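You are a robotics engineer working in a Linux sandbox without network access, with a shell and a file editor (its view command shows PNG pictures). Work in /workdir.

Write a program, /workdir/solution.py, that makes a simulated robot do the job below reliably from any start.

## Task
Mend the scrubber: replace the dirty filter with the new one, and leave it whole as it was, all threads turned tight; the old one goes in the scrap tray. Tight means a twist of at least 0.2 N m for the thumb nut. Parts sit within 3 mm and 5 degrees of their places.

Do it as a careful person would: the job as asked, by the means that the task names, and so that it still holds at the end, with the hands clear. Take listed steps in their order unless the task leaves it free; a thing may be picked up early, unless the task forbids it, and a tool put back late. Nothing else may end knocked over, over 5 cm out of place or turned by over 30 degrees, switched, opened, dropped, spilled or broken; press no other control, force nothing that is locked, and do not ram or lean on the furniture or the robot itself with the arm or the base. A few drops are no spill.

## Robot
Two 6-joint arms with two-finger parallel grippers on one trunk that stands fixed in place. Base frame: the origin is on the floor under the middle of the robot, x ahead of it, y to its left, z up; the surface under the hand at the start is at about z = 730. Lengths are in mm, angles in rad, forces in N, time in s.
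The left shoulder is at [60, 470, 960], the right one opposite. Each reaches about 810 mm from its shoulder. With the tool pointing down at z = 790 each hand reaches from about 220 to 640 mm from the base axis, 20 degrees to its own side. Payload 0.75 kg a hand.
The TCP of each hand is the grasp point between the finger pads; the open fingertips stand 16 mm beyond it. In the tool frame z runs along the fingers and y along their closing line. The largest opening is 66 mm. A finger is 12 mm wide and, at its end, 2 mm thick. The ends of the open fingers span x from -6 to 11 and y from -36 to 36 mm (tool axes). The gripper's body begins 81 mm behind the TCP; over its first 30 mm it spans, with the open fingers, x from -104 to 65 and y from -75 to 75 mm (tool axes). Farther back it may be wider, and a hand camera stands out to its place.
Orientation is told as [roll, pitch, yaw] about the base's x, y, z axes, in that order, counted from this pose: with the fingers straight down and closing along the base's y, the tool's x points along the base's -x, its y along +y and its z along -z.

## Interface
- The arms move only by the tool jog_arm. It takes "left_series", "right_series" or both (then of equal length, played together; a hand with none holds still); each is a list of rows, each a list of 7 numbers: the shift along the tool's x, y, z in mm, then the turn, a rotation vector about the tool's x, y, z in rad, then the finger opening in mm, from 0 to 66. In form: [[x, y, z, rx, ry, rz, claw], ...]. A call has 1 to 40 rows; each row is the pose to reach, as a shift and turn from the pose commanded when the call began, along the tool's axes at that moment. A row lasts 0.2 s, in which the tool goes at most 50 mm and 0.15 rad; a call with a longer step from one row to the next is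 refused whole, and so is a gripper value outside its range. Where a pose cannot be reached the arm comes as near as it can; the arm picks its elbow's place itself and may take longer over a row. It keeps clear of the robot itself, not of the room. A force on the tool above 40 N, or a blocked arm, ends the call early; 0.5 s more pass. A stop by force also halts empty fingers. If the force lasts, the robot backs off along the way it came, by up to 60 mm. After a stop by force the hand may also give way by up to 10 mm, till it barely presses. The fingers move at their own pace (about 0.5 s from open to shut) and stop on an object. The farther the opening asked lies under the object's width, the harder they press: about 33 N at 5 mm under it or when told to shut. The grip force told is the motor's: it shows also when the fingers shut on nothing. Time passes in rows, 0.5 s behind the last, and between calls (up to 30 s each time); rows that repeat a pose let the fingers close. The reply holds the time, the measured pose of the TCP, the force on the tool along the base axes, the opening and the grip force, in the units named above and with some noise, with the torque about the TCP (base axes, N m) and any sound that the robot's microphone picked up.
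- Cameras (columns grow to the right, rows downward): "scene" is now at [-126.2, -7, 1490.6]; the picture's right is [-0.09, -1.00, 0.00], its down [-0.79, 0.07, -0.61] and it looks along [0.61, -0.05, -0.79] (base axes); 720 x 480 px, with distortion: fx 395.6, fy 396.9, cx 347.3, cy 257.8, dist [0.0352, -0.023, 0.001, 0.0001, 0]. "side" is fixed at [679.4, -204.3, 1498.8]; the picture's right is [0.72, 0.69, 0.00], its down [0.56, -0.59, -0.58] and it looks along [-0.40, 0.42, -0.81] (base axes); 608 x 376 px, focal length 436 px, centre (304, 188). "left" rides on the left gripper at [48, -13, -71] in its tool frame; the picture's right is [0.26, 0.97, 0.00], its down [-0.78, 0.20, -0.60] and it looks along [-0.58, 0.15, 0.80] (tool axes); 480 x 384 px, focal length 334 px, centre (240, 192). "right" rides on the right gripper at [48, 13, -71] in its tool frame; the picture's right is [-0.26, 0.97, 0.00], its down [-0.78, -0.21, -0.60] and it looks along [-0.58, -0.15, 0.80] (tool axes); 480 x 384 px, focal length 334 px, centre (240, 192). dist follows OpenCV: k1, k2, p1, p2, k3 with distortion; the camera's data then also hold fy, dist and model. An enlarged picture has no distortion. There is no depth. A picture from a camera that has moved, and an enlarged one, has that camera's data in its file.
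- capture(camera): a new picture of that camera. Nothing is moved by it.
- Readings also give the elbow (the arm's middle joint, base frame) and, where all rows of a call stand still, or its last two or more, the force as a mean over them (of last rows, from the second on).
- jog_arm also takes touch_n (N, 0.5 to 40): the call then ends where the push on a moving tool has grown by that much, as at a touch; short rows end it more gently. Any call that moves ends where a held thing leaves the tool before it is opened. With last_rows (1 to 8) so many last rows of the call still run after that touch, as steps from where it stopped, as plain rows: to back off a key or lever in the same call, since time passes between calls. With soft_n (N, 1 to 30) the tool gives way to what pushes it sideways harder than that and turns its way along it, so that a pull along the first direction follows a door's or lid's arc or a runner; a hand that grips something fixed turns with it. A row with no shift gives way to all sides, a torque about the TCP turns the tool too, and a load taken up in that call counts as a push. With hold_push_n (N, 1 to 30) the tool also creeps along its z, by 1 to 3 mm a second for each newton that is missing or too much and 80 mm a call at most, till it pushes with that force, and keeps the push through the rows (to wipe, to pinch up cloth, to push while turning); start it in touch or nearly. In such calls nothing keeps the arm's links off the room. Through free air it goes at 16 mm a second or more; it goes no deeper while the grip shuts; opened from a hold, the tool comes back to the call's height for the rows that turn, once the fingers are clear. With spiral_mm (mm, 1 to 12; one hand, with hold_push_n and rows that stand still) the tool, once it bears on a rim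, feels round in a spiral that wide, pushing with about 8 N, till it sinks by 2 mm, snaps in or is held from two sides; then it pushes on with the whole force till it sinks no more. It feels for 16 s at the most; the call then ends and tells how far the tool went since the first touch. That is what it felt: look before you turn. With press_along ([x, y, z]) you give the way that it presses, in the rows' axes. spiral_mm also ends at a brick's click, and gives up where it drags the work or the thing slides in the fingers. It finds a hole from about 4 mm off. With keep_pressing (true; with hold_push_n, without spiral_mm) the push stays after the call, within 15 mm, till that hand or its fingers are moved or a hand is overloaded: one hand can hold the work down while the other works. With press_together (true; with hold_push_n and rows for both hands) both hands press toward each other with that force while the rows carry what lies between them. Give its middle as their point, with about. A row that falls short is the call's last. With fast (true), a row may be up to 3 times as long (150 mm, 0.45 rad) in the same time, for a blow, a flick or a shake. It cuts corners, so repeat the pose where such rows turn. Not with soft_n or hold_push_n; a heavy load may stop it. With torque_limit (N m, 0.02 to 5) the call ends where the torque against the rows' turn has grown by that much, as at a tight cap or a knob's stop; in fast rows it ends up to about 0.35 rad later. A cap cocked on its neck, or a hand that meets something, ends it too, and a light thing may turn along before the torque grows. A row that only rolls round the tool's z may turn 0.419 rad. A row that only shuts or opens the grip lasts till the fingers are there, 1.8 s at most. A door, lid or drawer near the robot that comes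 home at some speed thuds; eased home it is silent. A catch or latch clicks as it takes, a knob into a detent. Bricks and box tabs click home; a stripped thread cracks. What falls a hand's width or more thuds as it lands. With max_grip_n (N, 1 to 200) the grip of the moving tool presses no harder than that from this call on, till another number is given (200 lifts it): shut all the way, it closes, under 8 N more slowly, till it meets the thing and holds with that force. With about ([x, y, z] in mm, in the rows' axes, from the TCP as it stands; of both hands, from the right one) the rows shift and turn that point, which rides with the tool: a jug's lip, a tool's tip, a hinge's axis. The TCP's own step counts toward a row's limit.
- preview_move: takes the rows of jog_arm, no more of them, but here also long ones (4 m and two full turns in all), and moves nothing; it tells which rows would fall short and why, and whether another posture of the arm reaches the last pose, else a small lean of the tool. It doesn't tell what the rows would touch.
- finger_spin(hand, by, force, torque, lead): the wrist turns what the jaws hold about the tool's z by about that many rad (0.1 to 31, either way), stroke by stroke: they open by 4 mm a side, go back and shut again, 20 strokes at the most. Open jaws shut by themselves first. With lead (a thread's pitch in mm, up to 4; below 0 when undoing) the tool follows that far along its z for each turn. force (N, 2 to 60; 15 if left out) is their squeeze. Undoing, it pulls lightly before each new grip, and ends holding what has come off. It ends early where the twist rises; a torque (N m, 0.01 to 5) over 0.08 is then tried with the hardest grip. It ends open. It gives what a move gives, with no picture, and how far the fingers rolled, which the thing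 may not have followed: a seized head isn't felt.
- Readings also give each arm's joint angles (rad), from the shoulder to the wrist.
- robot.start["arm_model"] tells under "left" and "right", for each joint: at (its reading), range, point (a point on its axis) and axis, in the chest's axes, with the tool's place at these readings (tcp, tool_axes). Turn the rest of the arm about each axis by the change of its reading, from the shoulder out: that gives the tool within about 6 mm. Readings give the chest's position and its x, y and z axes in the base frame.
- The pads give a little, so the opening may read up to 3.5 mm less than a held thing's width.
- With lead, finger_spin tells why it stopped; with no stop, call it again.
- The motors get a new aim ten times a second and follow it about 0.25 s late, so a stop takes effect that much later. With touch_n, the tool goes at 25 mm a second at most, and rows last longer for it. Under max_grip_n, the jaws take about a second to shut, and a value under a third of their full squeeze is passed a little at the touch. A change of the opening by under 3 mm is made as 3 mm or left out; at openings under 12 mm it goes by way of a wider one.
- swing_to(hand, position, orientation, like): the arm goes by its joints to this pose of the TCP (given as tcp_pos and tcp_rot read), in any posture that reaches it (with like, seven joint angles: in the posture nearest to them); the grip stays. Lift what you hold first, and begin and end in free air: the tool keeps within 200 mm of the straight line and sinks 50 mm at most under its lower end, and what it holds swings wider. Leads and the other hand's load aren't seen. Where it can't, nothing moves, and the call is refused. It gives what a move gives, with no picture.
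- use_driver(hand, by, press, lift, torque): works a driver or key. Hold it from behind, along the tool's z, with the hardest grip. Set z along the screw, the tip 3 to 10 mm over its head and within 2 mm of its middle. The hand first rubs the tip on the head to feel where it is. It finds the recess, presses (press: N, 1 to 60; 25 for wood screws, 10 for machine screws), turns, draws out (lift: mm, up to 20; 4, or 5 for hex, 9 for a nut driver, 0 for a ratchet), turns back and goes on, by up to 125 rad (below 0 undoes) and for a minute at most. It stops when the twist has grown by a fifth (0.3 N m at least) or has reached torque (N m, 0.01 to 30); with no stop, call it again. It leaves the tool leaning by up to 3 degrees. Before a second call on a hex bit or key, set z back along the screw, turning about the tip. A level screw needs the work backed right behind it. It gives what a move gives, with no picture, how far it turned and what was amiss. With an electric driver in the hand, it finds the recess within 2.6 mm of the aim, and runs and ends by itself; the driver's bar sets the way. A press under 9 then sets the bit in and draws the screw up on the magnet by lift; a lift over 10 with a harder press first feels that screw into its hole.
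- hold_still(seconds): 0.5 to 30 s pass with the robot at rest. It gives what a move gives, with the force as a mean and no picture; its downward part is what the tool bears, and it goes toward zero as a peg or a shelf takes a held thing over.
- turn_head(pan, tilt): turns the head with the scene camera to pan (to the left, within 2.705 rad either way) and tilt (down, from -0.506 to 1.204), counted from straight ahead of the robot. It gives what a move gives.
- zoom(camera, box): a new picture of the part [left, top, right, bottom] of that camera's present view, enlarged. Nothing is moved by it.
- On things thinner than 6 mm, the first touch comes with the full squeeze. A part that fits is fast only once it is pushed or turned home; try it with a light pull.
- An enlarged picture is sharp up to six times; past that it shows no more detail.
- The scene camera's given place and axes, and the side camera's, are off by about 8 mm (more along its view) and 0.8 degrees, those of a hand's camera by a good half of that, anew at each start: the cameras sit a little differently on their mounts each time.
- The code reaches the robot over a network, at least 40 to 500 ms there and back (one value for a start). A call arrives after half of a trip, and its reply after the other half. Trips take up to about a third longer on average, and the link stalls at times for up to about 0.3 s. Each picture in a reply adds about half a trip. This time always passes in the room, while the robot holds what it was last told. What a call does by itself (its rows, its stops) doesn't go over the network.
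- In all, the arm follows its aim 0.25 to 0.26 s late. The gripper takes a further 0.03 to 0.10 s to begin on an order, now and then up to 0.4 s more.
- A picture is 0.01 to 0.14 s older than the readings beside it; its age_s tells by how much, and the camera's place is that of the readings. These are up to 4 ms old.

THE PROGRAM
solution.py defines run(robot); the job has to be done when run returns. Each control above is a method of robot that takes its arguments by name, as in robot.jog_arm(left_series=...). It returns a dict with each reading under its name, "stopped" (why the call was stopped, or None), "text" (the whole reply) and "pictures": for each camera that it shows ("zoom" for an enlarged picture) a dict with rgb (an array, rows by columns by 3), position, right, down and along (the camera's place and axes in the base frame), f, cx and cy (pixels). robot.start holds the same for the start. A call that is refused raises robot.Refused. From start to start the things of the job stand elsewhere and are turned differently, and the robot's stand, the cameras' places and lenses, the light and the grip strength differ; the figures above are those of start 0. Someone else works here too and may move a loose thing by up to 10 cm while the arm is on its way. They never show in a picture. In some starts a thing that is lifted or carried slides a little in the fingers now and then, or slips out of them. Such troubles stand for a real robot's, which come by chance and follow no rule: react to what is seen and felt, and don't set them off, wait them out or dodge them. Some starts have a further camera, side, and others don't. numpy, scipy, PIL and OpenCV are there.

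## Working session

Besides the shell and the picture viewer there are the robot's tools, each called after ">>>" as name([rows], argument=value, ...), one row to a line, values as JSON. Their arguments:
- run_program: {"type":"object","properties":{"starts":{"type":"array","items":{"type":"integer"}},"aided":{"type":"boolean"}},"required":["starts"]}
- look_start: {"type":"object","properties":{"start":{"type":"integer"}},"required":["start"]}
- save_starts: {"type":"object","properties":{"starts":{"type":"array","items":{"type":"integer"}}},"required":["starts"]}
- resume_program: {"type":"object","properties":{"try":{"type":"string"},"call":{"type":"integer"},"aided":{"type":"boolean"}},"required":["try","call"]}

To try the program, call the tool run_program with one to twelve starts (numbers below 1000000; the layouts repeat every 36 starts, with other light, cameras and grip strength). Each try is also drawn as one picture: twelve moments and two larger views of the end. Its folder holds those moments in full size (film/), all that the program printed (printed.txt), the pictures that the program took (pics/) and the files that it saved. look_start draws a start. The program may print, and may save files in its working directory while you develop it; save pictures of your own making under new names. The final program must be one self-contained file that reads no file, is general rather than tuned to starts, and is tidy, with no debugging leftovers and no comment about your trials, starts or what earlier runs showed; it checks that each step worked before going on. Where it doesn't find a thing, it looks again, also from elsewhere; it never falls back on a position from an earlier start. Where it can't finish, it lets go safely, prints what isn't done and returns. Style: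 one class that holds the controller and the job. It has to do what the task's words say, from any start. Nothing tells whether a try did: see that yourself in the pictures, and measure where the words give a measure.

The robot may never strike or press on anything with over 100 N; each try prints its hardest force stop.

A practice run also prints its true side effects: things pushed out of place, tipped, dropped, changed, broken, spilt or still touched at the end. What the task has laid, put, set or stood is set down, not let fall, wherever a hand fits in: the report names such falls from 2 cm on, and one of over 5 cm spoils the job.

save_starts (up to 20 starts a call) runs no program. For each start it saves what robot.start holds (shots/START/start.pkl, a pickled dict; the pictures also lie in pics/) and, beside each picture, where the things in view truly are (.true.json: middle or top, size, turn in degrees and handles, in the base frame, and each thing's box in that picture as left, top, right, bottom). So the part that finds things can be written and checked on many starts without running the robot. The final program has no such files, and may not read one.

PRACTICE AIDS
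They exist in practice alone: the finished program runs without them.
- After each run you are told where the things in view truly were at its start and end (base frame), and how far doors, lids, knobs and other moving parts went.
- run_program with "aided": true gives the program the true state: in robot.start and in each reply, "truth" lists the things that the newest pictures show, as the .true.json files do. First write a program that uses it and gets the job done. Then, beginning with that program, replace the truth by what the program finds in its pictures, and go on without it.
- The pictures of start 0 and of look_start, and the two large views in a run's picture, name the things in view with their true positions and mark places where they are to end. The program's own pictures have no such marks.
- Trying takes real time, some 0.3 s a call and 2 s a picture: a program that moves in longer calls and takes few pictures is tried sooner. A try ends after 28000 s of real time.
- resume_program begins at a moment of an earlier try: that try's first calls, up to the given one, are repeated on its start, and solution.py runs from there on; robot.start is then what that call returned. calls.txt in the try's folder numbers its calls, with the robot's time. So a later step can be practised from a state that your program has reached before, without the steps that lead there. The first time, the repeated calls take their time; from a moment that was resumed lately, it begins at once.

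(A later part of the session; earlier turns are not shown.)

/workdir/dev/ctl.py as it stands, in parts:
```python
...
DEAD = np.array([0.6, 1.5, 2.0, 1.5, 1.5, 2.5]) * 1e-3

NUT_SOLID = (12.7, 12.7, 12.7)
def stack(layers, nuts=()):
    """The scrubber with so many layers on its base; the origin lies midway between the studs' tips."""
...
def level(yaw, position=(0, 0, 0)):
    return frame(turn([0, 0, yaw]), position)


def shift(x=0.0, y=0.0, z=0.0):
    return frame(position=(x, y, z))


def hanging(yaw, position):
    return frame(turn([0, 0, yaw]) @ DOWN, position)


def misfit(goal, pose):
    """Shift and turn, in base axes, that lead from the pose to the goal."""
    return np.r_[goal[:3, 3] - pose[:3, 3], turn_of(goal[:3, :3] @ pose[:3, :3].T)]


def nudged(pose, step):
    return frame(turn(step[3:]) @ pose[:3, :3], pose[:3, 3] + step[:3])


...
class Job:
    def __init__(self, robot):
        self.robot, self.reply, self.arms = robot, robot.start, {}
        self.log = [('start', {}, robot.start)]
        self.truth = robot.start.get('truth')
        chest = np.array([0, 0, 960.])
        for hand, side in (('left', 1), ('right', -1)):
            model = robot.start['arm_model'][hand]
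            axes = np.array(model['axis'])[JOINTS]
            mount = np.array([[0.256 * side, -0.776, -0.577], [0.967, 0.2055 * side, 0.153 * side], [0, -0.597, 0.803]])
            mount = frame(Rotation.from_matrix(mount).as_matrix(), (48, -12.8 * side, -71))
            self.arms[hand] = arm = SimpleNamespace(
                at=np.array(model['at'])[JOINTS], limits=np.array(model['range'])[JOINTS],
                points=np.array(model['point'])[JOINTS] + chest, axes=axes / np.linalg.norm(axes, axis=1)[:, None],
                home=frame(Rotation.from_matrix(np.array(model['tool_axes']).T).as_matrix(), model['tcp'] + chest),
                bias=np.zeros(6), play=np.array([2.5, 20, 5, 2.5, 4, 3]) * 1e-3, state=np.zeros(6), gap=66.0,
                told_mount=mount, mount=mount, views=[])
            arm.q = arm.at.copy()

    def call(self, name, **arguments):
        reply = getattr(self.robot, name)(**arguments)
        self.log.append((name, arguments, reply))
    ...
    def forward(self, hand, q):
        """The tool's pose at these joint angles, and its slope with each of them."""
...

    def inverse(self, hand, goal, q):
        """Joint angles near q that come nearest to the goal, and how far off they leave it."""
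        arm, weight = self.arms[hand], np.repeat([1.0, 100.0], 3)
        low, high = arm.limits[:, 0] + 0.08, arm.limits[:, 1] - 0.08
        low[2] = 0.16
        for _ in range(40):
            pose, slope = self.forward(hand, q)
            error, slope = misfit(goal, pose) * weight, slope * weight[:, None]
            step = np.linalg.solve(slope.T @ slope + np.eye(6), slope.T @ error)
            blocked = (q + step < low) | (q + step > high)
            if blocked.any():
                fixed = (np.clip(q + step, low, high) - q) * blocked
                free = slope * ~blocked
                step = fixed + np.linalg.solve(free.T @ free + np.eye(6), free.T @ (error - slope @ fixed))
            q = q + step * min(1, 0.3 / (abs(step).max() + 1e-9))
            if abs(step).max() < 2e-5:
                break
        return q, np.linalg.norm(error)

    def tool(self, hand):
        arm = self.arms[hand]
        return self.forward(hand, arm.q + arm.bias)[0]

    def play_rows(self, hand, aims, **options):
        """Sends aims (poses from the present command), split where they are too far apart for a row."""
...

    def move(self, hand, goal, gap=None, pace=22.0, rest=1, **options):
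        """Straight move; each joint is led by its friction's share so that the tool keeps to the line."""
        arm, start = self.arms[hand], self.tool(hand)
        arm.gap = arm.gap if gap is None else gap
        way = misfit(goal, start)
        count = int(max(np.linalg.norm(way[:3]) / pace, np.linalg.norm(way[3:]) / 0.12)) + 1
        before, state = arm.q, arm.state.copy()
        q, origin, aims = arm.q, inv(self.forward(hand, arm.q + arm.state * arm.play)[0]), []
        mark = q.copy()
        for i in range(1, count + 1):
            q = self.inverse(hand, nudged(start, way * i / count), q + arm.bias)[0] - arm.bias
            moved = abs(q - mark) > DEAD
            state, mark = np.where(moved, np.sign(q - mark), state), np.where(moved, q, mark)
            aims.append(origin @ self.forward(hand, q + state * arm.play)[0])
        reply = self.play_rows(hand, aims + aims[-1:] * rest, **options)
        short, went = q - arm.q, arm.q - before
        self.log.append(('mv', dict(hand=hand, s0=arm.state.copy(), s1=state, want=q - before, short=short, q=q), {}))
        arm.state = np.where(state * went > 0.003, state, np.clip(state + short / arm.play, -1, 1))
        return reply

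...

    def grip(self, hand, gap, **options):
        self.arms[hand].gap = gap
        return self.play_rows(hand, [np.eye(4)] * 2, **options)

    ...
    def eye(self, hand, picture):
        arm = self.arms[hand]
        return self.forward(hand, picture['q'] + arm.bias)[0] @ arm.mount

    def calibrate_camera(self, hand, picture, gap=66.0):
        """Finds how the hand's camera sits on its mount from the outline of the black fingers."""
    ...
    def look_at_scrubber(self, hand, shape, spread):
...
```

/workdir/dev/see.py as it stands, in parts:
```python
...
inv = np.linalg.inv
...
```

```bash
cd /workdir/dev; python3 - <<'EOF'
s=open('ctl.py').read()
a=s.index("    def inverse("); b=s.index("    def tool(")
s=s[:a]+'''    def inverse(self, hand, goal, q):
        """True joint angles near q for the goal; where the arm is too short, the tool leans outward."""
        arm, weight = self.arms[hand], np.repeat([1.0, 20.0], 3)
        low, high = arm.limits[:, 0] + 0.08 + arm.bias, arm.limits[:, 1] - 0.08 + arm.bias
        low[2] = arm.straight + BEND + max(arm.bias[2], 0)
        for _ in range(60):
            pose, slope = self.forward(hand, q)
            error, slope = misfit(goal, pose) * weight, slope * weight[:, None]
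            step = np.linalg.solve(slope.T @ slope + np.eye(6) * 0.1, slope.T @ error)
            blocked = ((q < low + 1e-6) & (step < 0)) | ((q > high - 1e-6) & (step > 0))
            if blocked.any():
                slope = slope * ~blocked
                step = np.linalg.solve(slope.T @ slope + np.eye(6) * 0.1, slope.T @ error)
            last, q = q, np.clip(q + step * min(1, 0.3 / (abs(step).max() + 1e-9)), low, high)
            if abs(q - last).max() < 2e-5:
                break
        return q

    def reachable(self, hand, goal):
        arm = self.arms[hand]
        return self.forward(hand, self.inverse(hand, goal, arm.q + arm.bias))[0]

'''+s[b:]
a=s.index("    def move("); b=s.index("    def grip(")
s=s[:a]+'''    def drive(self, hand, path, rest=1, **options):
        """Runs through joint readings; each joint is led by its friction's share so that it keeps to them."""
        arm, aims = self.arms[hand], []
        before, mark, state = arm.q, arm.q, arm.state
        origin = inv(self.forward(hand, arm.q + arm.state * arm.play)[0])
        for q in path:
            moved = abs(q - mark) > DEAD
            state, mark = np.where(moved, np.sign(q - mark), state), np.where(moved, q, mark)
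            aims.append(origin @ self.forward(hand, q + state * arm.play)[0])
        reply = self.play_rows(hand, aims + aims[-1:] * rest, **options)
        short, went = q - arm.q, arm.q - before
        self.log.append(('mv', dict(hand=hand, s0=arm.state.copy(), s1=state, want=q - before, short=short, q=q), {}))
        arm.state = np.where(state * went > 0.003, state, np.clip(state + short / arm.play, -1, 1))
        return reply

    def move(self, hand, goal, gap=None, pace=22.0, **options):
        arm, start = self.arms[hand], self.tool(hand)
        arm.gap = arm.gap if gap is None else gap
        way, path = misfit(goal, start), [arm.q]
        count = int(max(np.linalg.norm(way[:3]) / pace, np.linalg.norm(way[3:]) / 0.12)) + 1
        for i in range(1, count + 1):
            path.append(self.inverse(hand, nudged(start, way * i / count), path[-1] + arm.bias) - arm.bias)
        return self.drive(hand, path[1:], **options)

    def settle(self, hand, goal, across=0.8, height=1.5, yaw=0.008, lean=0.02, tries=10):
        """Brings the tool to the goal, at the last with the lighter joints alone."""
        arm, goal = self.arms[hand], self.reachable(hand, goal)
        hist = []
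        for i in range(tries):
            pose, slope = self.forward(hand, arm.q + arm.bias)
            off = misfit(goal, pose)
            hist.append('%.1f/%.1f/%.0f/%.0f' % (np.hypot(*off[:2]), off[2], np.hypot(*off[3:5]) * 1e3, off[5] * 1e3))
            if np.linalg.norm(off[:3]) > 12 or np.hypot(*off[3:5]) > lean:
                self.move(hand, goal, pace=8)
            elif np.hypot(*off[:2]) > across or abs(off[2]) > height or abs(off[5]) > yaw:
                lift = abs(off[2]) > height
                weight = np.array([3, 3, 3 * lift, 60, 60, 200])
                slope = slope * weight[:, None] * [1, lift, 0, 1, 1, 1]
                step = np.linalg.solve(slope.T @ slope + np.eye(6) * 400, slope.T @ (off * weight))
                self.drive(hand, [arm.q + step * 0.4, arm.q + step * 0.8])
            else:
                break
        print('settle', ' '.join(hist))

'''+s[b:]
s=s.replace("""            arm.q = arm.at.copy()
""","""            arm.q = arm.at.copy()
            upper, fore = arm.points[2] - arm.points[1], arm.points[4] - arm.points[2]
            arm.straight = arm.at[2] - np.arccos(upper @ fore / np.linalg.norm(upper) / np.linalg.norm(fore))
""").replace("NUT_SOLID","BEND = 0.28\nNUT_SOLID")
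open('ctl.py','w').write(s)
EOF
cat > e4.py <<'EOF'
import pickle
from scipy.optimize import least_squares
np.set_printoptions(precision=1,suppress=True,linewidth=200)
def tr(j,n): return [(t['centre'],t['yaw'],t['tilt']) for t in j.truth if t['name']==n]
def brief(r,h='left'): return ' | '.join(l for l in r['text'].split('\n') if not l.startswith(('right','chest','head','left_elbow','left joints')))
def run(robot):
    j=Job(robot); a=j.arms['left']; h='left'
    c=np.array(tr(j,'air scrubber base')[0][0])
    j.scrubber=j.surveyed=level(np.pi/2,[c[0],c[1],831])
    try:
        for hh in j.arms: j.calibrate_camera(hh,robot.start['pictures'][hh])
        j.move('right',hanging(0,[330,-300,1000]))
        S=stack(3,(-36,36)); sp=[12,12,6,.05,.05,.07]
        for yaw,back,z in ((0.0,55,930),(0.9,30,900),(-1.2,30,880)):
            p=j.scrubber[:3,3]-back*np.array([np.cos(yaw),np.sin(yaw),0]); p[2]=z
            j.move(h,hanging(yaw,p)); j.look_at_scrubber(h,S,sp); sp=[3,3,3,.02,.02,.02]
        for x in (36,-36):
            nut=lambda z: j.scrubber@shift(x,0,z)@hanging(-np.pi/2-0.8,(0,0,0))
            j.move(h,nut(45),gap=40); j.settle(h,nut(25),2,3)
            j.settle(h,nut(11.5)); j.look_at_scrubber(h,S,sp); j.settle(h,nut(11.5))
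            for k in range(3):
                r=j.call('finger_spin',hand=h,by=-31,lead=-1.0,force=30)
                print(brief(r)); print(misfit(j.tool(h),nut(11.5)),tr(j,'thumb nut'))
                j.call('capture',camera=h); print(tr(j,'thumb nut'))
                if j.reply['left_grasp_force']>3: break
            a.gap=10 if j.reply['left_grasp_force']>3 else 40
            j.move(h,nut(50),pace=5); j.call('capture',camera=h); print(tr(j,'thumb nut'),tr(j,'air scrubber base'))
            j.call('zoom',camera='scene',box=[190,200,340,300])
            p=j.scrubber[:3,3]+[-110,90+x,0]; j.move(h,hanging(0,[p[0],p[1],880])); j.move(h,hanging(0,[p[0],p[1],780]))
            r=j.move(h,hanging(0,[p[0],p[1],735]),pace=4,touch_n=4); print(brief(r),j.tool(h)[:3,3]); j.call('capture',camera=h); print(tr(j,'thumb nut'))
            j.grip(h,40); j.move(h,hanging(0,[p[0]-15,p[1],800])); j.call('capture',camera=h); j.move(h,hanging(0,[p[0],p[1],880])); print(tr(j,'thumb nut'))
            S=stack(3,(-36,))
    finally: pickle.dump(j.log,open('log.pkl','wb'))
EOF
cat see.py ctl.py e4.py > ../solution.py
```

```text
(no output)
```

>>> run_program(starts=[3], aided=true)

```text
start 3: the program ran to its end; ended at 242 s after 55 calls; force stops 4, the hardest at 47 N; side effects: af base was pushed out of place; picture: runs/008_start3/film.png
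truly, at the start (base frame, mm): filter middle [490.0, -89.0, 748.0], turned 74.0 degrees; carbon cartridge middle [430.0, 35.0, 796.0], turned -90.0 degrees; scrubber fan middle [430.0, 35.0, 815.0], turned -90.0 degrees; thumb nut middle [430.0, 71.0, 829.0], turned -90.0 degrees; thumb nut middle [430.0, -1.0, 829.0], turned -90.0 degrees; dirty filter middle [430.0, 35.0, 776.0], turned -90.0 degrees; scrap top [450.0, 200.0, 743.0], turned -90.0 degrees; pump spray bottle middle [340.0, 317.0, 785.0], turned -90.0 degrees; scrap tray middle [450.0, 200.0, 751.0], turned -90.0 degrees; adhesive cap middle [272.0, 315.0, 742.0], turned -90.0 degrees; air scrubber base middle [430.0, 35.0, 785.0], turned -90.0 degrees; bed adhesive stick middle [340.0, 383.0, 773.0], turned -90.0 degrees; spray cap middle [272.0, 375.0, 743.0], turned -90.0 degrees; air scrubber project board middle [495.0, 35.0, 737.0], turned -90.0 degrees; cleaning caddy middle [375.0, -321.0, 747.0], turned -90.0 degrees; yellow cloth middle [479.0, 415.0, 756.0], its own corners [[490.0, 419.0, 735.0], [581.0, 361.0, 772.0], [542.0, 378.0, 764.0], [406.0, 457.0, 731.0]], 22% lying open
truly, at the end (base frame, mm): filter middle [490.0, -89.0, 748.0], turned 74.0 degrees; carbon cartridge middle [325.0, 127.0, 807.0], turned -147.0 degrees; scrubber fan middle [321.0, 124.0, 826.0], turned -147.0 degrees; thumb nut middle [347.0, 141.0, 850.0], turned 11.0 degrees; thumb nut middle [289.0, 103.0, 831.0], turned -147.0 degrees; dirty filter middle [329.0, 129.0, 788.0], turned -147.0 degrees; scrap top [451.0, 200.0, 743.0], turned -90.0 degrees; air scrubber base middle [327.0, 128.0, 797.0], turned -147.0 degrees; scrap tray middle [451.0, 200.0, 751.0], turned -90.0 degrees; air scrubber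 project board middle [495.0, 35.0, 737.0], turned -90.0 degrees; pump spray bottle middle [340.0, 317.0, 785.0], turned -90.0 degrees; adhesive cap middle [272.0, 315.0, 742.0], turned -90.0 degrees; cleaning caddy middle [375.0, -321.0, 747.0], turned -90.0 degrees; bed adhesive stick middle [340.0, 383.0, 773.0], turned -90.0 degrees; spray cap middle [272.0, 375.0, 743.0], turned -90.0 degrees; round dusting brush middle [552.0, -265.0, 773.0], turned -90.0 degrees
], 2.0, 12), ([281.0, 112.0, 835.0], -145.0, 12)]
STOP jog_arm stopped in row 4 (left hand): the force on the tool passed its limit at 46 N (the readings are from after the stop); the commanded pose is now the measured one
[([343.0, 139.0, 849.0], 13.0, 13), ([285.0, 100.0, 831.0], -145.0, 13)]
settle 1.2/-16.1/10/1 0.4/3.2/8/1 0.6/3.9/8/-1 1.1/-1.6/4/2
settle 1.2/-15.1/7/2 2.6/-3.0/8/3 1.0/-0.2/6/-2 1.4/4.9/14/-4 2.7/-3.0/10/-1 2.0/-3.3/15/4 1.3/-1.0/2/-2 1.7/1.1/10/-3 0.6/0.3/7/-3
look 0.11 [ 0.5  4.5 -3.4 -1.9 -3.8 -1.9]
settle 0.6/0.3/7/-3
STOP finger_spin the jaws are shut, and hold nothing
time: 227.7 | left_tcp_pos: [428.9, 1.9, 833.1] | left_tcp_rot: [-0.033, 0.0, -0.838] | left_wrist_force: [5.1, -5.6, 0.2] | left_mean force: [4.93, -6.18, 0.37] | left_moment: [0.09, 0.04, -0.01] | left_finger_gap: 0.0 | left_grasp_force: 25.9 | left_joint angles: [0.892, 1.119, 0.0, 0.468, 0.033, 1.555, 0.052] | stops so far: 2, the hardest at 46 N | fingers rolled: 0.0 | strokes: 0 | stopped: the jaws are shut, and hold nothing
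[ -1.4   1.  -10.5  -0.    0.    0. ] [([343.0, 139.0, 849.0], 13.0, 13), ([285.0, 100.0, 831.0], -145.0, 13)]
[([343.0, 139.0, 849.0], 13.0, 13), ([285.0, 100.0, 831.0], -145.0, 13)]
[([343.0, 139.0, 849.0], 13.0, 13), ([285.0, 100.0, 831.0], -145.0, 13)] [([322.0, 125.0, 796.0], -146.0, 13)]
STOP jog_arm stopped in row 6 (left hand): the force on the tool passed its limit at 43 N (the readings are from after the stop); the commanded pose is now the measured one
STOP jog_arm stopped in row 3 (left hand): the force on the tool changed by as much as was asked; the commanded pose now lies on the row's line, as far along as the tool got
time: 237.0 | left_tcp_pos: [337.7, 74.3, 846.7] | left_tcp_rot: [-0.115, -0.053, -0.017] | left_wrist_force: [-0.2, 1.5, 5.0] | left_moment: [-0.05, -0.09, -0.02] | left_finger_gap: 10.0 | left_grasp_force: 0.1 | left_joint angles: [0.948, 0.508, 0.0, 1.58, 0.033, 0.932, 0.908] | stops so far: 3, the hardest at 46 N | stopped in row 3 (left hand): the force on the tool changed by as much as was asked; the commanded pose now lies on the row's line, as far along as the tool got [340.1  74.7 847. ]
[([362.0, 120.0, 851.0], 14.0, 19), ([304.0, 80.0, 838.0], -145.0, 19)]
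STOP jog_arm stopped in row 4 (left hand): the force on the tool passed its limit at 47 N (the readings are from after the stop); the commanded pose is now the measured one
[([347.0, 141.0, 850.0], 11.0, 13), ([289.0, 103.0, 831.0], -147.0, 14)]
```

```bash
cd /workdir; cat runs/008_start3/printed.txt | sed 's/  */ /g; s/left_//g' | cut -c1-600 | head -40
```

```text
look 0.80 [-2.1 -2.2 -0.6 -1.2 1.3 -2.3]
cal [ 5. 2. -2. -30. 4. 42.] [ 0. -0. -0.] [-0. -0. -0.] [ 2.5 3.9 -0. ] -0.3 cost 0.3
look 0.77 [ 0.3 0.5 0.4 0.3 -0.1 -0. ]
cal [ 6. 4. -3. -29. -0. 48.] [ 0. 0. -0.] [-3. 2. -0.] [ 2.2 2.9 -0.5] 0.0 cost 0.7
look 0.78 [ 0. 0.2 -0. -0. 0.3 0. ]
cal [ 5. 2. -2. -30. -2. 44.] [-0.1 -0. 0. ] [-5. 2. 0.] [2.9 3.1 0.3] -0.2 cost 1.3
settle 0.6/-19.7/7/6 1.1/-0.7/1/-1
settle 1.1/-14.2/1/-1 1.5/-1.3/4/-2 0.5/1.1/3/-1
look 0.81 [-0. 0.2 0.3 -0. 0.1 0. ]
cal [ 6. 2. -4. -30. 0. 45.] [-0.1 -0.1 0. ] [-5. 2. 1.] [2.9 3.2 1.2] -0.2 cost 1.6
settle 0.5/1.2/2/-1
time: 93.0 | tcp_pos: [429.1, 74.5, 847.8] | tcp_rot: [0.033, -0.002, 1.789] | wrist_force: [-2.8, 3.6, -0.4] | mean force: [-2.19, 2.46, -0.25] | moment: [0.04, 0.02, 0.01] | finger_gap: 59.5 | grasp_force: 0.1 | joint angles: [0.81, 0.792, 0.0, 1.051, 0.03, 1.316, 2.592] | fingers rolled: -6.336 | strokes: 7
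[-1.4 1.7 4.3 0. -0. 2.6] [([429.0, 71.0, 830.0], -90.0, 0), ([429.0, -1.0, 829.0], -90.0, 0)]
[([429.0, 71.0, 830.0], -90.0, 0), ([429.0, -1.0, 829.0], -90.0, 0)]
time: 165.1 | tcp_pos: [432.7, 70.5, 841.5] | tcp_rot: [0.044, -0.002, 1.822] | wrist_force: [1.4, -1.0, 0.1] | mean force: [1.41, -1.53, 0.24] | moment: [-0.01, 0.03, 0.01] | finger_gap: 65.5 | grasp_force: 0.1 | joint angles: [0.806, 0.827, 0.0, 1.005, 0.04, 1.33, 2.618] | fingers rolled: -3.159 | strokes: 3
[ 2.3 -2.3 -2.1 0. -0. 2.7] [([430.0, 71.0, 831.0], 82.0, 0), ([430.0, -1.0, 829.0], -90.0, 0)]
[([430.0, 71.0, 831.0], 82.0, 0), ([430.0, -1.0, 829.0], -90.0, 0)]
STOP finger_spin the arm has no room for the strokes
time: 192.0 | tcp_pos: [432.3, 69.5, 847.5] | tcp_rot: [0.052, 0.024, 1.44] | wrist_force: [3.3, -5.3, 6.4] | moment: [0.17, -0.01, -0.09] | finger_gap: 24.5 | grasp_force: 33.2 | joint angles: [0.803, 0.824, 0.0, 0.993, 0.054, 1.349, 2.229] | fingers rolled: -0.052 | strokes: 3 | stopped: the arm has no room for the strokes
[ 1.8 -3.2 3.8 0. 0. 2.3] [([431.0, 71.0, 831.0], 85.0, 1), ([432.0, -1.0, 830.0], -90.0, 1)]
[([431.0, 71.0, 831.0], 85.0, 1), ([432.0, -1.0, 830.0], -90.0, 1)]
[([434.0, 69.0, 867.0], -44.0, 14), ([364.0, 74.0, 851.0], 176.0, 14)] [([407.0, 64.0, 816.0], 176.0, 14)]
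STOP jog_arm stopped in row 4 (left hand): the force on the tool passed its limit at 44 N (the readings are from after the stop); the commanded pose is now the measured one
STOP jog_arm stopped in row 3 (left hand): the force on the tool changed by as much as was asked; the commanded pose now lies on the row's line, as far along as the tool got
time: 202.9 | tcp_pos: [324.7, 155.3, 859.7] | tcp_rot: [-0.061, -0.028, -0.007] | wrist_force: [-1.3, 1.9, 0.9] | moment: [-0.12, -0.13, 0.01] | finger_gap: 17.0 | grasp_force: 24.3 | joint angles: [0.862, 0.316, 0.0, 1.847, 0.024, 0.915, 0.84] | stops so far: 1, the hardest at 44 N | stopped in row 3 (left hand): the force on the tool changed by as much as was asked; the commanded pose now lies on the row's line, as far along as the tool got [327.5 155.9 860.1]
[([339.0, 153.0, 848.0], 2.0, 12), ([281.0, 112.0, 835.0], -145.0, 12)]
STOP jog_arm stopped in row 4 (left hand): the force on the tool passed its limit at 46 N (the readings are from after the stop); the commanded pose is now the measured one
[([343.0, 139.0, 849.0], 13.0, 13), ([285.0, 100.0, 831.0], -145.0, 13)]
settle 1.2/-16.1/10/1 0.4/3.2/8/1 0.6/3.9/8/-1 1.1/-1.6/4/2
settle 1.2/-15.1/7/2 2.6/-3.0/8/3 1.0/-0.2/6/-2 1.4/4.9/14/-4 2.7/-3.0/10/-1 2.0/-3.3/15/4 1.3/-1.0/2/-2 1.7/1.1/10/-3 0.6/0.3/7/-3
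look 0.11 [ 0.5 4.5 -3.4 -1.9 -3.8 -1.9]
settle 0.6/0.3/7/-3
STOP finger_spin the jaws are shut, and hold nothing
time: 227.7 | tcp_pos: [428.9, 1.9, 833.1] | tcp_rot: [-0.033, 0.0, -0.838] | wrist_force: [5.1, -5.6, 0.2] | mean force: [4.93, -6.18, 0.37] | moment: [0.09, 0.04, -0.01] | finger_gap: 0.0 | grasp_force: 25.9 | joint angles: [0.892, 1.119, 0.0, 0.468, 0.033, 1.555, 0.052] | stops so far: 2, the hardest at 46 N | fingers rolled: 0.0 | strokes: 0 | stopped: the jaws are shut, and hold nothing
[ -1.4 1. -10.5 -0. 0. 0. ] [([343.0, 139.0, 849.0], 13.0, 13), ([285.0, 100.0, 831.0], -145.0, 13)]
[([343.0, 139.0, 849.0], 13.0, 13), ([285.0, 100.0, 831.0], -145.0, 13)]
[([343.0, 139.0, 849.0], 13.0, 13), ([285.0, 100.0, 831.0], -145.0, 13)] [([322.0, 125.0, 796.0], -146.0, 13)]
STOP jog_arm stopped in row 6 (left hand): the force on the tool passed its limit at 43 N (the readings are from after the stop); the commanded pose is now the measured one
STOP jog_arm stopped in row 3 (left hand): the force on the tool changed by as much as was asked; the commanded pose now lies on the row's line, as far along as the tool got
time: 237.0 | tcp_pos: [337.7, 74.3, 846.7] | tcp_rot: [-0.115, -0.053, -0.017] | wrist_force: [-0.2, 1.5, 5.0] | moment: [-0.05, -0.09, -0.02] | finger_gap: 10.0 | grasp_force: 0.1 | joint angles: [0.948, 0.508, 0.0, 1.58, 0.033, 0.932, 0.908] | stops so far: 3, the hardest at 46 N | stopped in row 3 (left hand): the force on the tool changed by as much as was asked; the commanded pose now lies on the row's line, as far along as the tool got [340.1 74.7 847. ]
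```

```bash
cd /workdir; ls; ls dev runs; cat dev/see.py
```

```text
dev
pics
runs
shots
solution.py
start0
dev:
an1.py
an2.py
an3.py
an4.py
an5.py
base.py
ctl.py
dbg.py
e1.py
e2.py
e3.py
e4.py
fing.py
kin.py
see.py
t1.py
vis.py

runs:
003_start0
004_start0
005_start3
006_start1
006_start3
007_start3
008_start3
from types import SimpleNamespace

import cv2
import numpy as np
from scipy.spatial.transform import Rotation

UP = np.array([0.0, 0.0, 1.0])


def turn(vector):
    return Rotation.from_rotvec(vector).as_matrix()


def turn_of(matrix):
    return Rotation.from_matrix(matrix).as_rotvec()


def frame(rotation=np.eye(3), position=(0, 0, 0)):
    pose = np.eye(4)
    pose[:3, :3], pose[:3, 3] = rotation, position
    return pose


def apply(pose, points):
    return np.asarray(points) @ pose[:3, :3].T + pose[:3, 3]


inv = np.linalg.inv


def camera_of(picture):
    axes = np.array([picture['right'], picture['down'], picture['along']]).T
    return frame(Rotation.from_matrix(axes).as_matrix(), picture['position'])


def pixels(picture, points):
    """Pixel indices of points given in the camera's frame."""
    flat = points[..., :2] / np.maximum(points[..., 2:], 1.0)
    return flat * picture['f'] + (picture['cx'] - 0.5, picture['cy'] - 0.5)


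def ring(x, a, b, r, z, step=2.0):
    """Points and tangents round a level, rounded rectangle of half sides a, b (a circle if a = b = r)."""
    rows = []
    for k in range(4):
        u, v = (b, a) if k % 2 else (a, b)
        n, m = int(2 * (v - r) / step), max(int(1.6 * r / step), 4 if r == a else 2)
        side = [(u, (v - r) * ((2 * i + 1) / n - 1), 0, 1) for i in range(n)]
        bend = [(u - r + r * np.cos(t), v - r + r * np.sin(t), -np.sin(t), np.cos(t))
                for t in (np.arange(m) + 0.5) * np.pi / 2 / m]
        rows += [((px + 1j * py) * 1j ** k + x, (tx + 1j * ty) * 1j ** k) for px, py, tx, ty in side + bend]
    p, t = np.array(rows).T
    return np.c_[p.real, p.imag, np.full(len(p), z), t.real, t.imag, np.zeros(len(p))]


def hidden(solids, points, eye):
    """Which points lie behind one of the solids as seen from the eye."""
    ray = eye - points
    ray /= np.linalg.norm(ray, axis=1)[:, None]
    q = points[:, None] + np.r_[0.6, 1.2, 2:30:1.5, 30:120:3][:, None] * ray[:, None]
    out = np.zeros(len(points), bool)
    for x, a, b, r, z0, z1 in solids:
        d = np.hypot(np.maximum(abs(q[..., 0] - x) - a + r, 0), np.maximum(abs(q[..., 1]) - b + r, 0))
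        out |= ((d < r - 0.1) & (q[..., 2] > z0 - 0.01) & (q[..., 2] < z1 - 0.01)).any(1)
    return out


def outline(shape, eye):
    """The edges of a shape that show from the eye: rows of a point and its tangent."""
    levels = {s[:4] + (z,) for s in shape['solids'] for z in s[4:]} | set(shape['marks'])
    parts = [ring(*level) for level in sorted(levels)]
    for x, a, b, r, z0, z1 in shape['solids']:
        rim = ring(x, a, b, r, z0, 0.25)
        facing = (eye[0] - rim[:, 0]) * rim[:, 4] - (eye[1] - rim[:, 1]) * rim[:, 3] > 0
        for p in rim[facing != np.roll(facing, 1)]:
            parts += [[[p[0], p[1], z, 0, 0, 1]] for z in np.arange(z0 + 1, z1 - 0.5, 2)]
    edges = np.vstack(parts)
    return edges[~hidden(shape['solids'], edges[:, :3], eye)]


def in_view(picture, uv, margin=3):
    """Which pixels lie in the picture and are not masked."""
    h, w = picture['rgb'].shape[:2]
    inside = (uv[..., 0] > margin) & (uv[..., 0] < w - 1 - margin) & (uv[..., 1] > margin) & (uv[..., 1] < h - 1 - margin)
    if 'mask' in picture:
        inside &= ~picture['mask'][np.clip(uv[..., 1], 0, h - 1).astype(int), np.clip(uv[..., 0], 0, w - 1).astype(int)]
    return inside


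def edge_gaps(picture, pose, edges, reach):
    """How far the picture's edges lie from the drawn ones, and how that changes with the pose."""
    if 'soft' not in picture:
        picture['soft'] = cv2.GaussianBlur(picture['rgb'].astype(np.float32), (0, 0), 0.7)
    points = apply(pose, edges[:, :3])
    uv = pixels(picture, points)
    along = pixels(picture, points + 0.1 * edges[:, 3:] @ pose[:3, :3].T) - uv
    along /= np.linalg.norm(along, axis=1)[:, None] + 1e-9
    normal = along[:, ::-1] * (1, -1)
    steps = np.arange(-reach - 1.5, reach + 1.6, 0.5)
    line = uv[:, None] + steps[:, None] * normal[:, None]
    profile = sum(cv2.remap(picture['soft'], (line + k * along[:, None]).astype(np.float32), None, cv2.INTER_LINEAR,
                            borderMode=cv2.BORDER_REPLICATE) for k in (-1.2, 0, 1.2)) / 3
    slope, steps = np.linalg.norm(profile[:, 2:] - profile[:, :-2], axis=2), steps[1:-1]
    a, b, c = slope[:, :-2], slope[:, 1:-1], slope[:, 2:]
    merit = np.sqrt(b) * np.exp(-0.5 * (steps[1:-1] / (0.8 * reach)) ** 2) * ((b >= a) & (b >= c))
    i, k = np.arange(len(uv)), merit.argmax(1)
    a, b, c = a[i, k], b[i, k], c[i, k]
    gap = steps[k + 1] + 0.25 * (a - c) / np.minimum(a - 2 * b + c, -1e-6)
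    seen = in_view(picture, uv)
    weight = seen * (merit[i, k] > 0) * np.clip((b - 2.5) / 6, 0, 1)
    grad = np.c_[normal, -(normal * points[:, :2]).sum(1) / points[:, 2]] * picture['f'] / points[:, 2:]
    return np.where(weight > 0, gap, 0), weight, np.c_[grad, np.cross(points - pose[:3, 3], grad)], seen


def refine(picture, pose, edges, reaches=(6, 4, 3, 2, 2, 1.5), guess=None, doubt=(20, 0.2)):
    """Fits a pose (in the camera's frame) to the picture's edges; gives it with the share of edges that fit."""
    guess = pose if guess is None else guess
    stiff = np.repeat(1 / np.square(doubt), 3)
    for reach in reaches:
        gap, weight, slope, seen = edge_gaps(picture, pose, edges, reach)
        off = np.r_[pose[:3, 3] - guess[:3, 3], turn_of(pose[:3, :3] @ guess[:3, :3].T)]
        step, noise = np.zeros(6), max(0.45, reach / 3.5)
        for _ in range(6):
            w = weight / (1 + ((gap - slope @ step) / (1.5 * noise)) ** 2) ** 2 / (2 * noise) ** 2
            step = np.linalg.solve(slope.T @ (slope * w[:, None]) + np.diag(stiff), slope.T @ (w * gap) - stiff * off)
        pose = frame(turn(step[3:]) @ pose[:3, :3], pose[:3, 3] + step[:3])
    good = weight * np.exp(-((gap - slope @ step) / 0.8) ** 2)
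    return SimpleNamespace(pose=pose, share=good.sum() / max(seen.sum(), 0.3 * len(seen)), good=good, edges=edges,
                           firmness=slope.T @ (slope * w[:, None]))


def edge_field(picture, blur):
    """Local edge direction as a doubled angle, nearly independent of contrast."""
    if 'field' not in picture:
        image = cv2.GaussianBlur(np.sqrt(picture['rgb'].astype(np.float32) + 10), (0, 0), 1.0)
        g = cv2.Sobel(image, -1, 1, 0) + 1j * cv2.Sobel(image, -1, 0, 1)
        field = (g * g).sum(2) / ((abs(g) ** 2).sum(2) + 6.0)
        if 'mask' in picture:
            field[picture['mask']] = 0
        picture['field'] = np.dstack([field.real, field.imag]).astype(np.float32)
    return cv2.GaussianBlur(picture['field'], (0, 0), blur)


def rate(picture, field, rotations, positions, edges):
    """How well the edges agree with the picture for each of many poses (camera's frame)."""
    scores = []
    points, tangents = edges[:, :3].T.astype(np.float32), edges[:, 3:].T.astype(np.float32)
    for i in range(0, len(positions), 4000):
        turned = rotations[i:i + 4000].astype(np.float32)
        p, t = turned @ points + positions[i:i + 4000, :, None].astype(np.float32), turned @ tangents
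        x, y = p[:, 0] / p[:, 2], p[:, 1] / p[:, 2]
        dx, dy = t[:, 0] - x * t[:, 2], t[:, 1] - y * t[:, 2]
        seen = cv2.remap(field, x * picture['f'] + (picture['cx'] - 0.5), y * picture['f'] + (picture['cy'] - 0.5), cv2.INTER_LINEAR)
        scores.append(((seen[..., 0] * (dy * dy - dx * dx) - seen[..., 1] * 2 * dx * dy) / (dx * dx + dy * dy + 1e-6)).mean(1))
    return np.concatenate(scores)


def anneal(picture, pose, edges, spread, count=1200, seed=0):
    """Random search round a pose; spread holds the doubts along and about the thing's own axes."""
    rng, spread = np.random.default_rng(seed), np.array(spread, float)
    scale = picture['f'] / np.linalg.norm(pose[:3, 3])
    edges = edges[::max(1, len(edges) // 130)]
    offsets = rng.normal(size=(3 * count, 6)) * spread
    jitter = max(spread[:3].max() * scale / 2.5, 2.5)
    share = 0.4
    while True:
        rotations, positions = pose[:3, :3] @ turn(offsets[:, 3:]), apply(pose, offsets[:, :3])
        score = rate(picture, edge_field(picture, jitter), rotations, positions, edges)
        score -= 0.006 * score.max() * np.square(offsets / spread).sum(1)
        best = np.argsort(-score)[:count // 15]
        if jitter < 1.5:
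            return [frame(rotations[i], positions[i]) for i in best[:12:4]]
        kept = offsets[rng.choice(best, count)]
        offsets = kept + 0.35 * (offsets[rng.choice(best, count)] - offsets[rng.choice(best, count)]) + rng.normal(size=(count, 6)) * spread * share * 0.3
        jitter, share = jitter * 0.8, share * 0.8


def locate(picture, pose, shape, spread, doubt=(20, 0.2)):
    edges = outline(shape, inv(pose)[:3, 3])
    fits = []
    for start in [pose] + anneal(picture, pose, edges, spread):
        fits.append(refine(picture, start, outline(shape, inv(start)[:3, 3]), guess=pose, doubt=doubt))
    best = max(fits, key=lambda fit: fit.share).pose
    return refine(picture, best, outline(shape, inv(best)[:3, 3]), (3, 2, 1.5), guess=pose, doubt=doubt)
```

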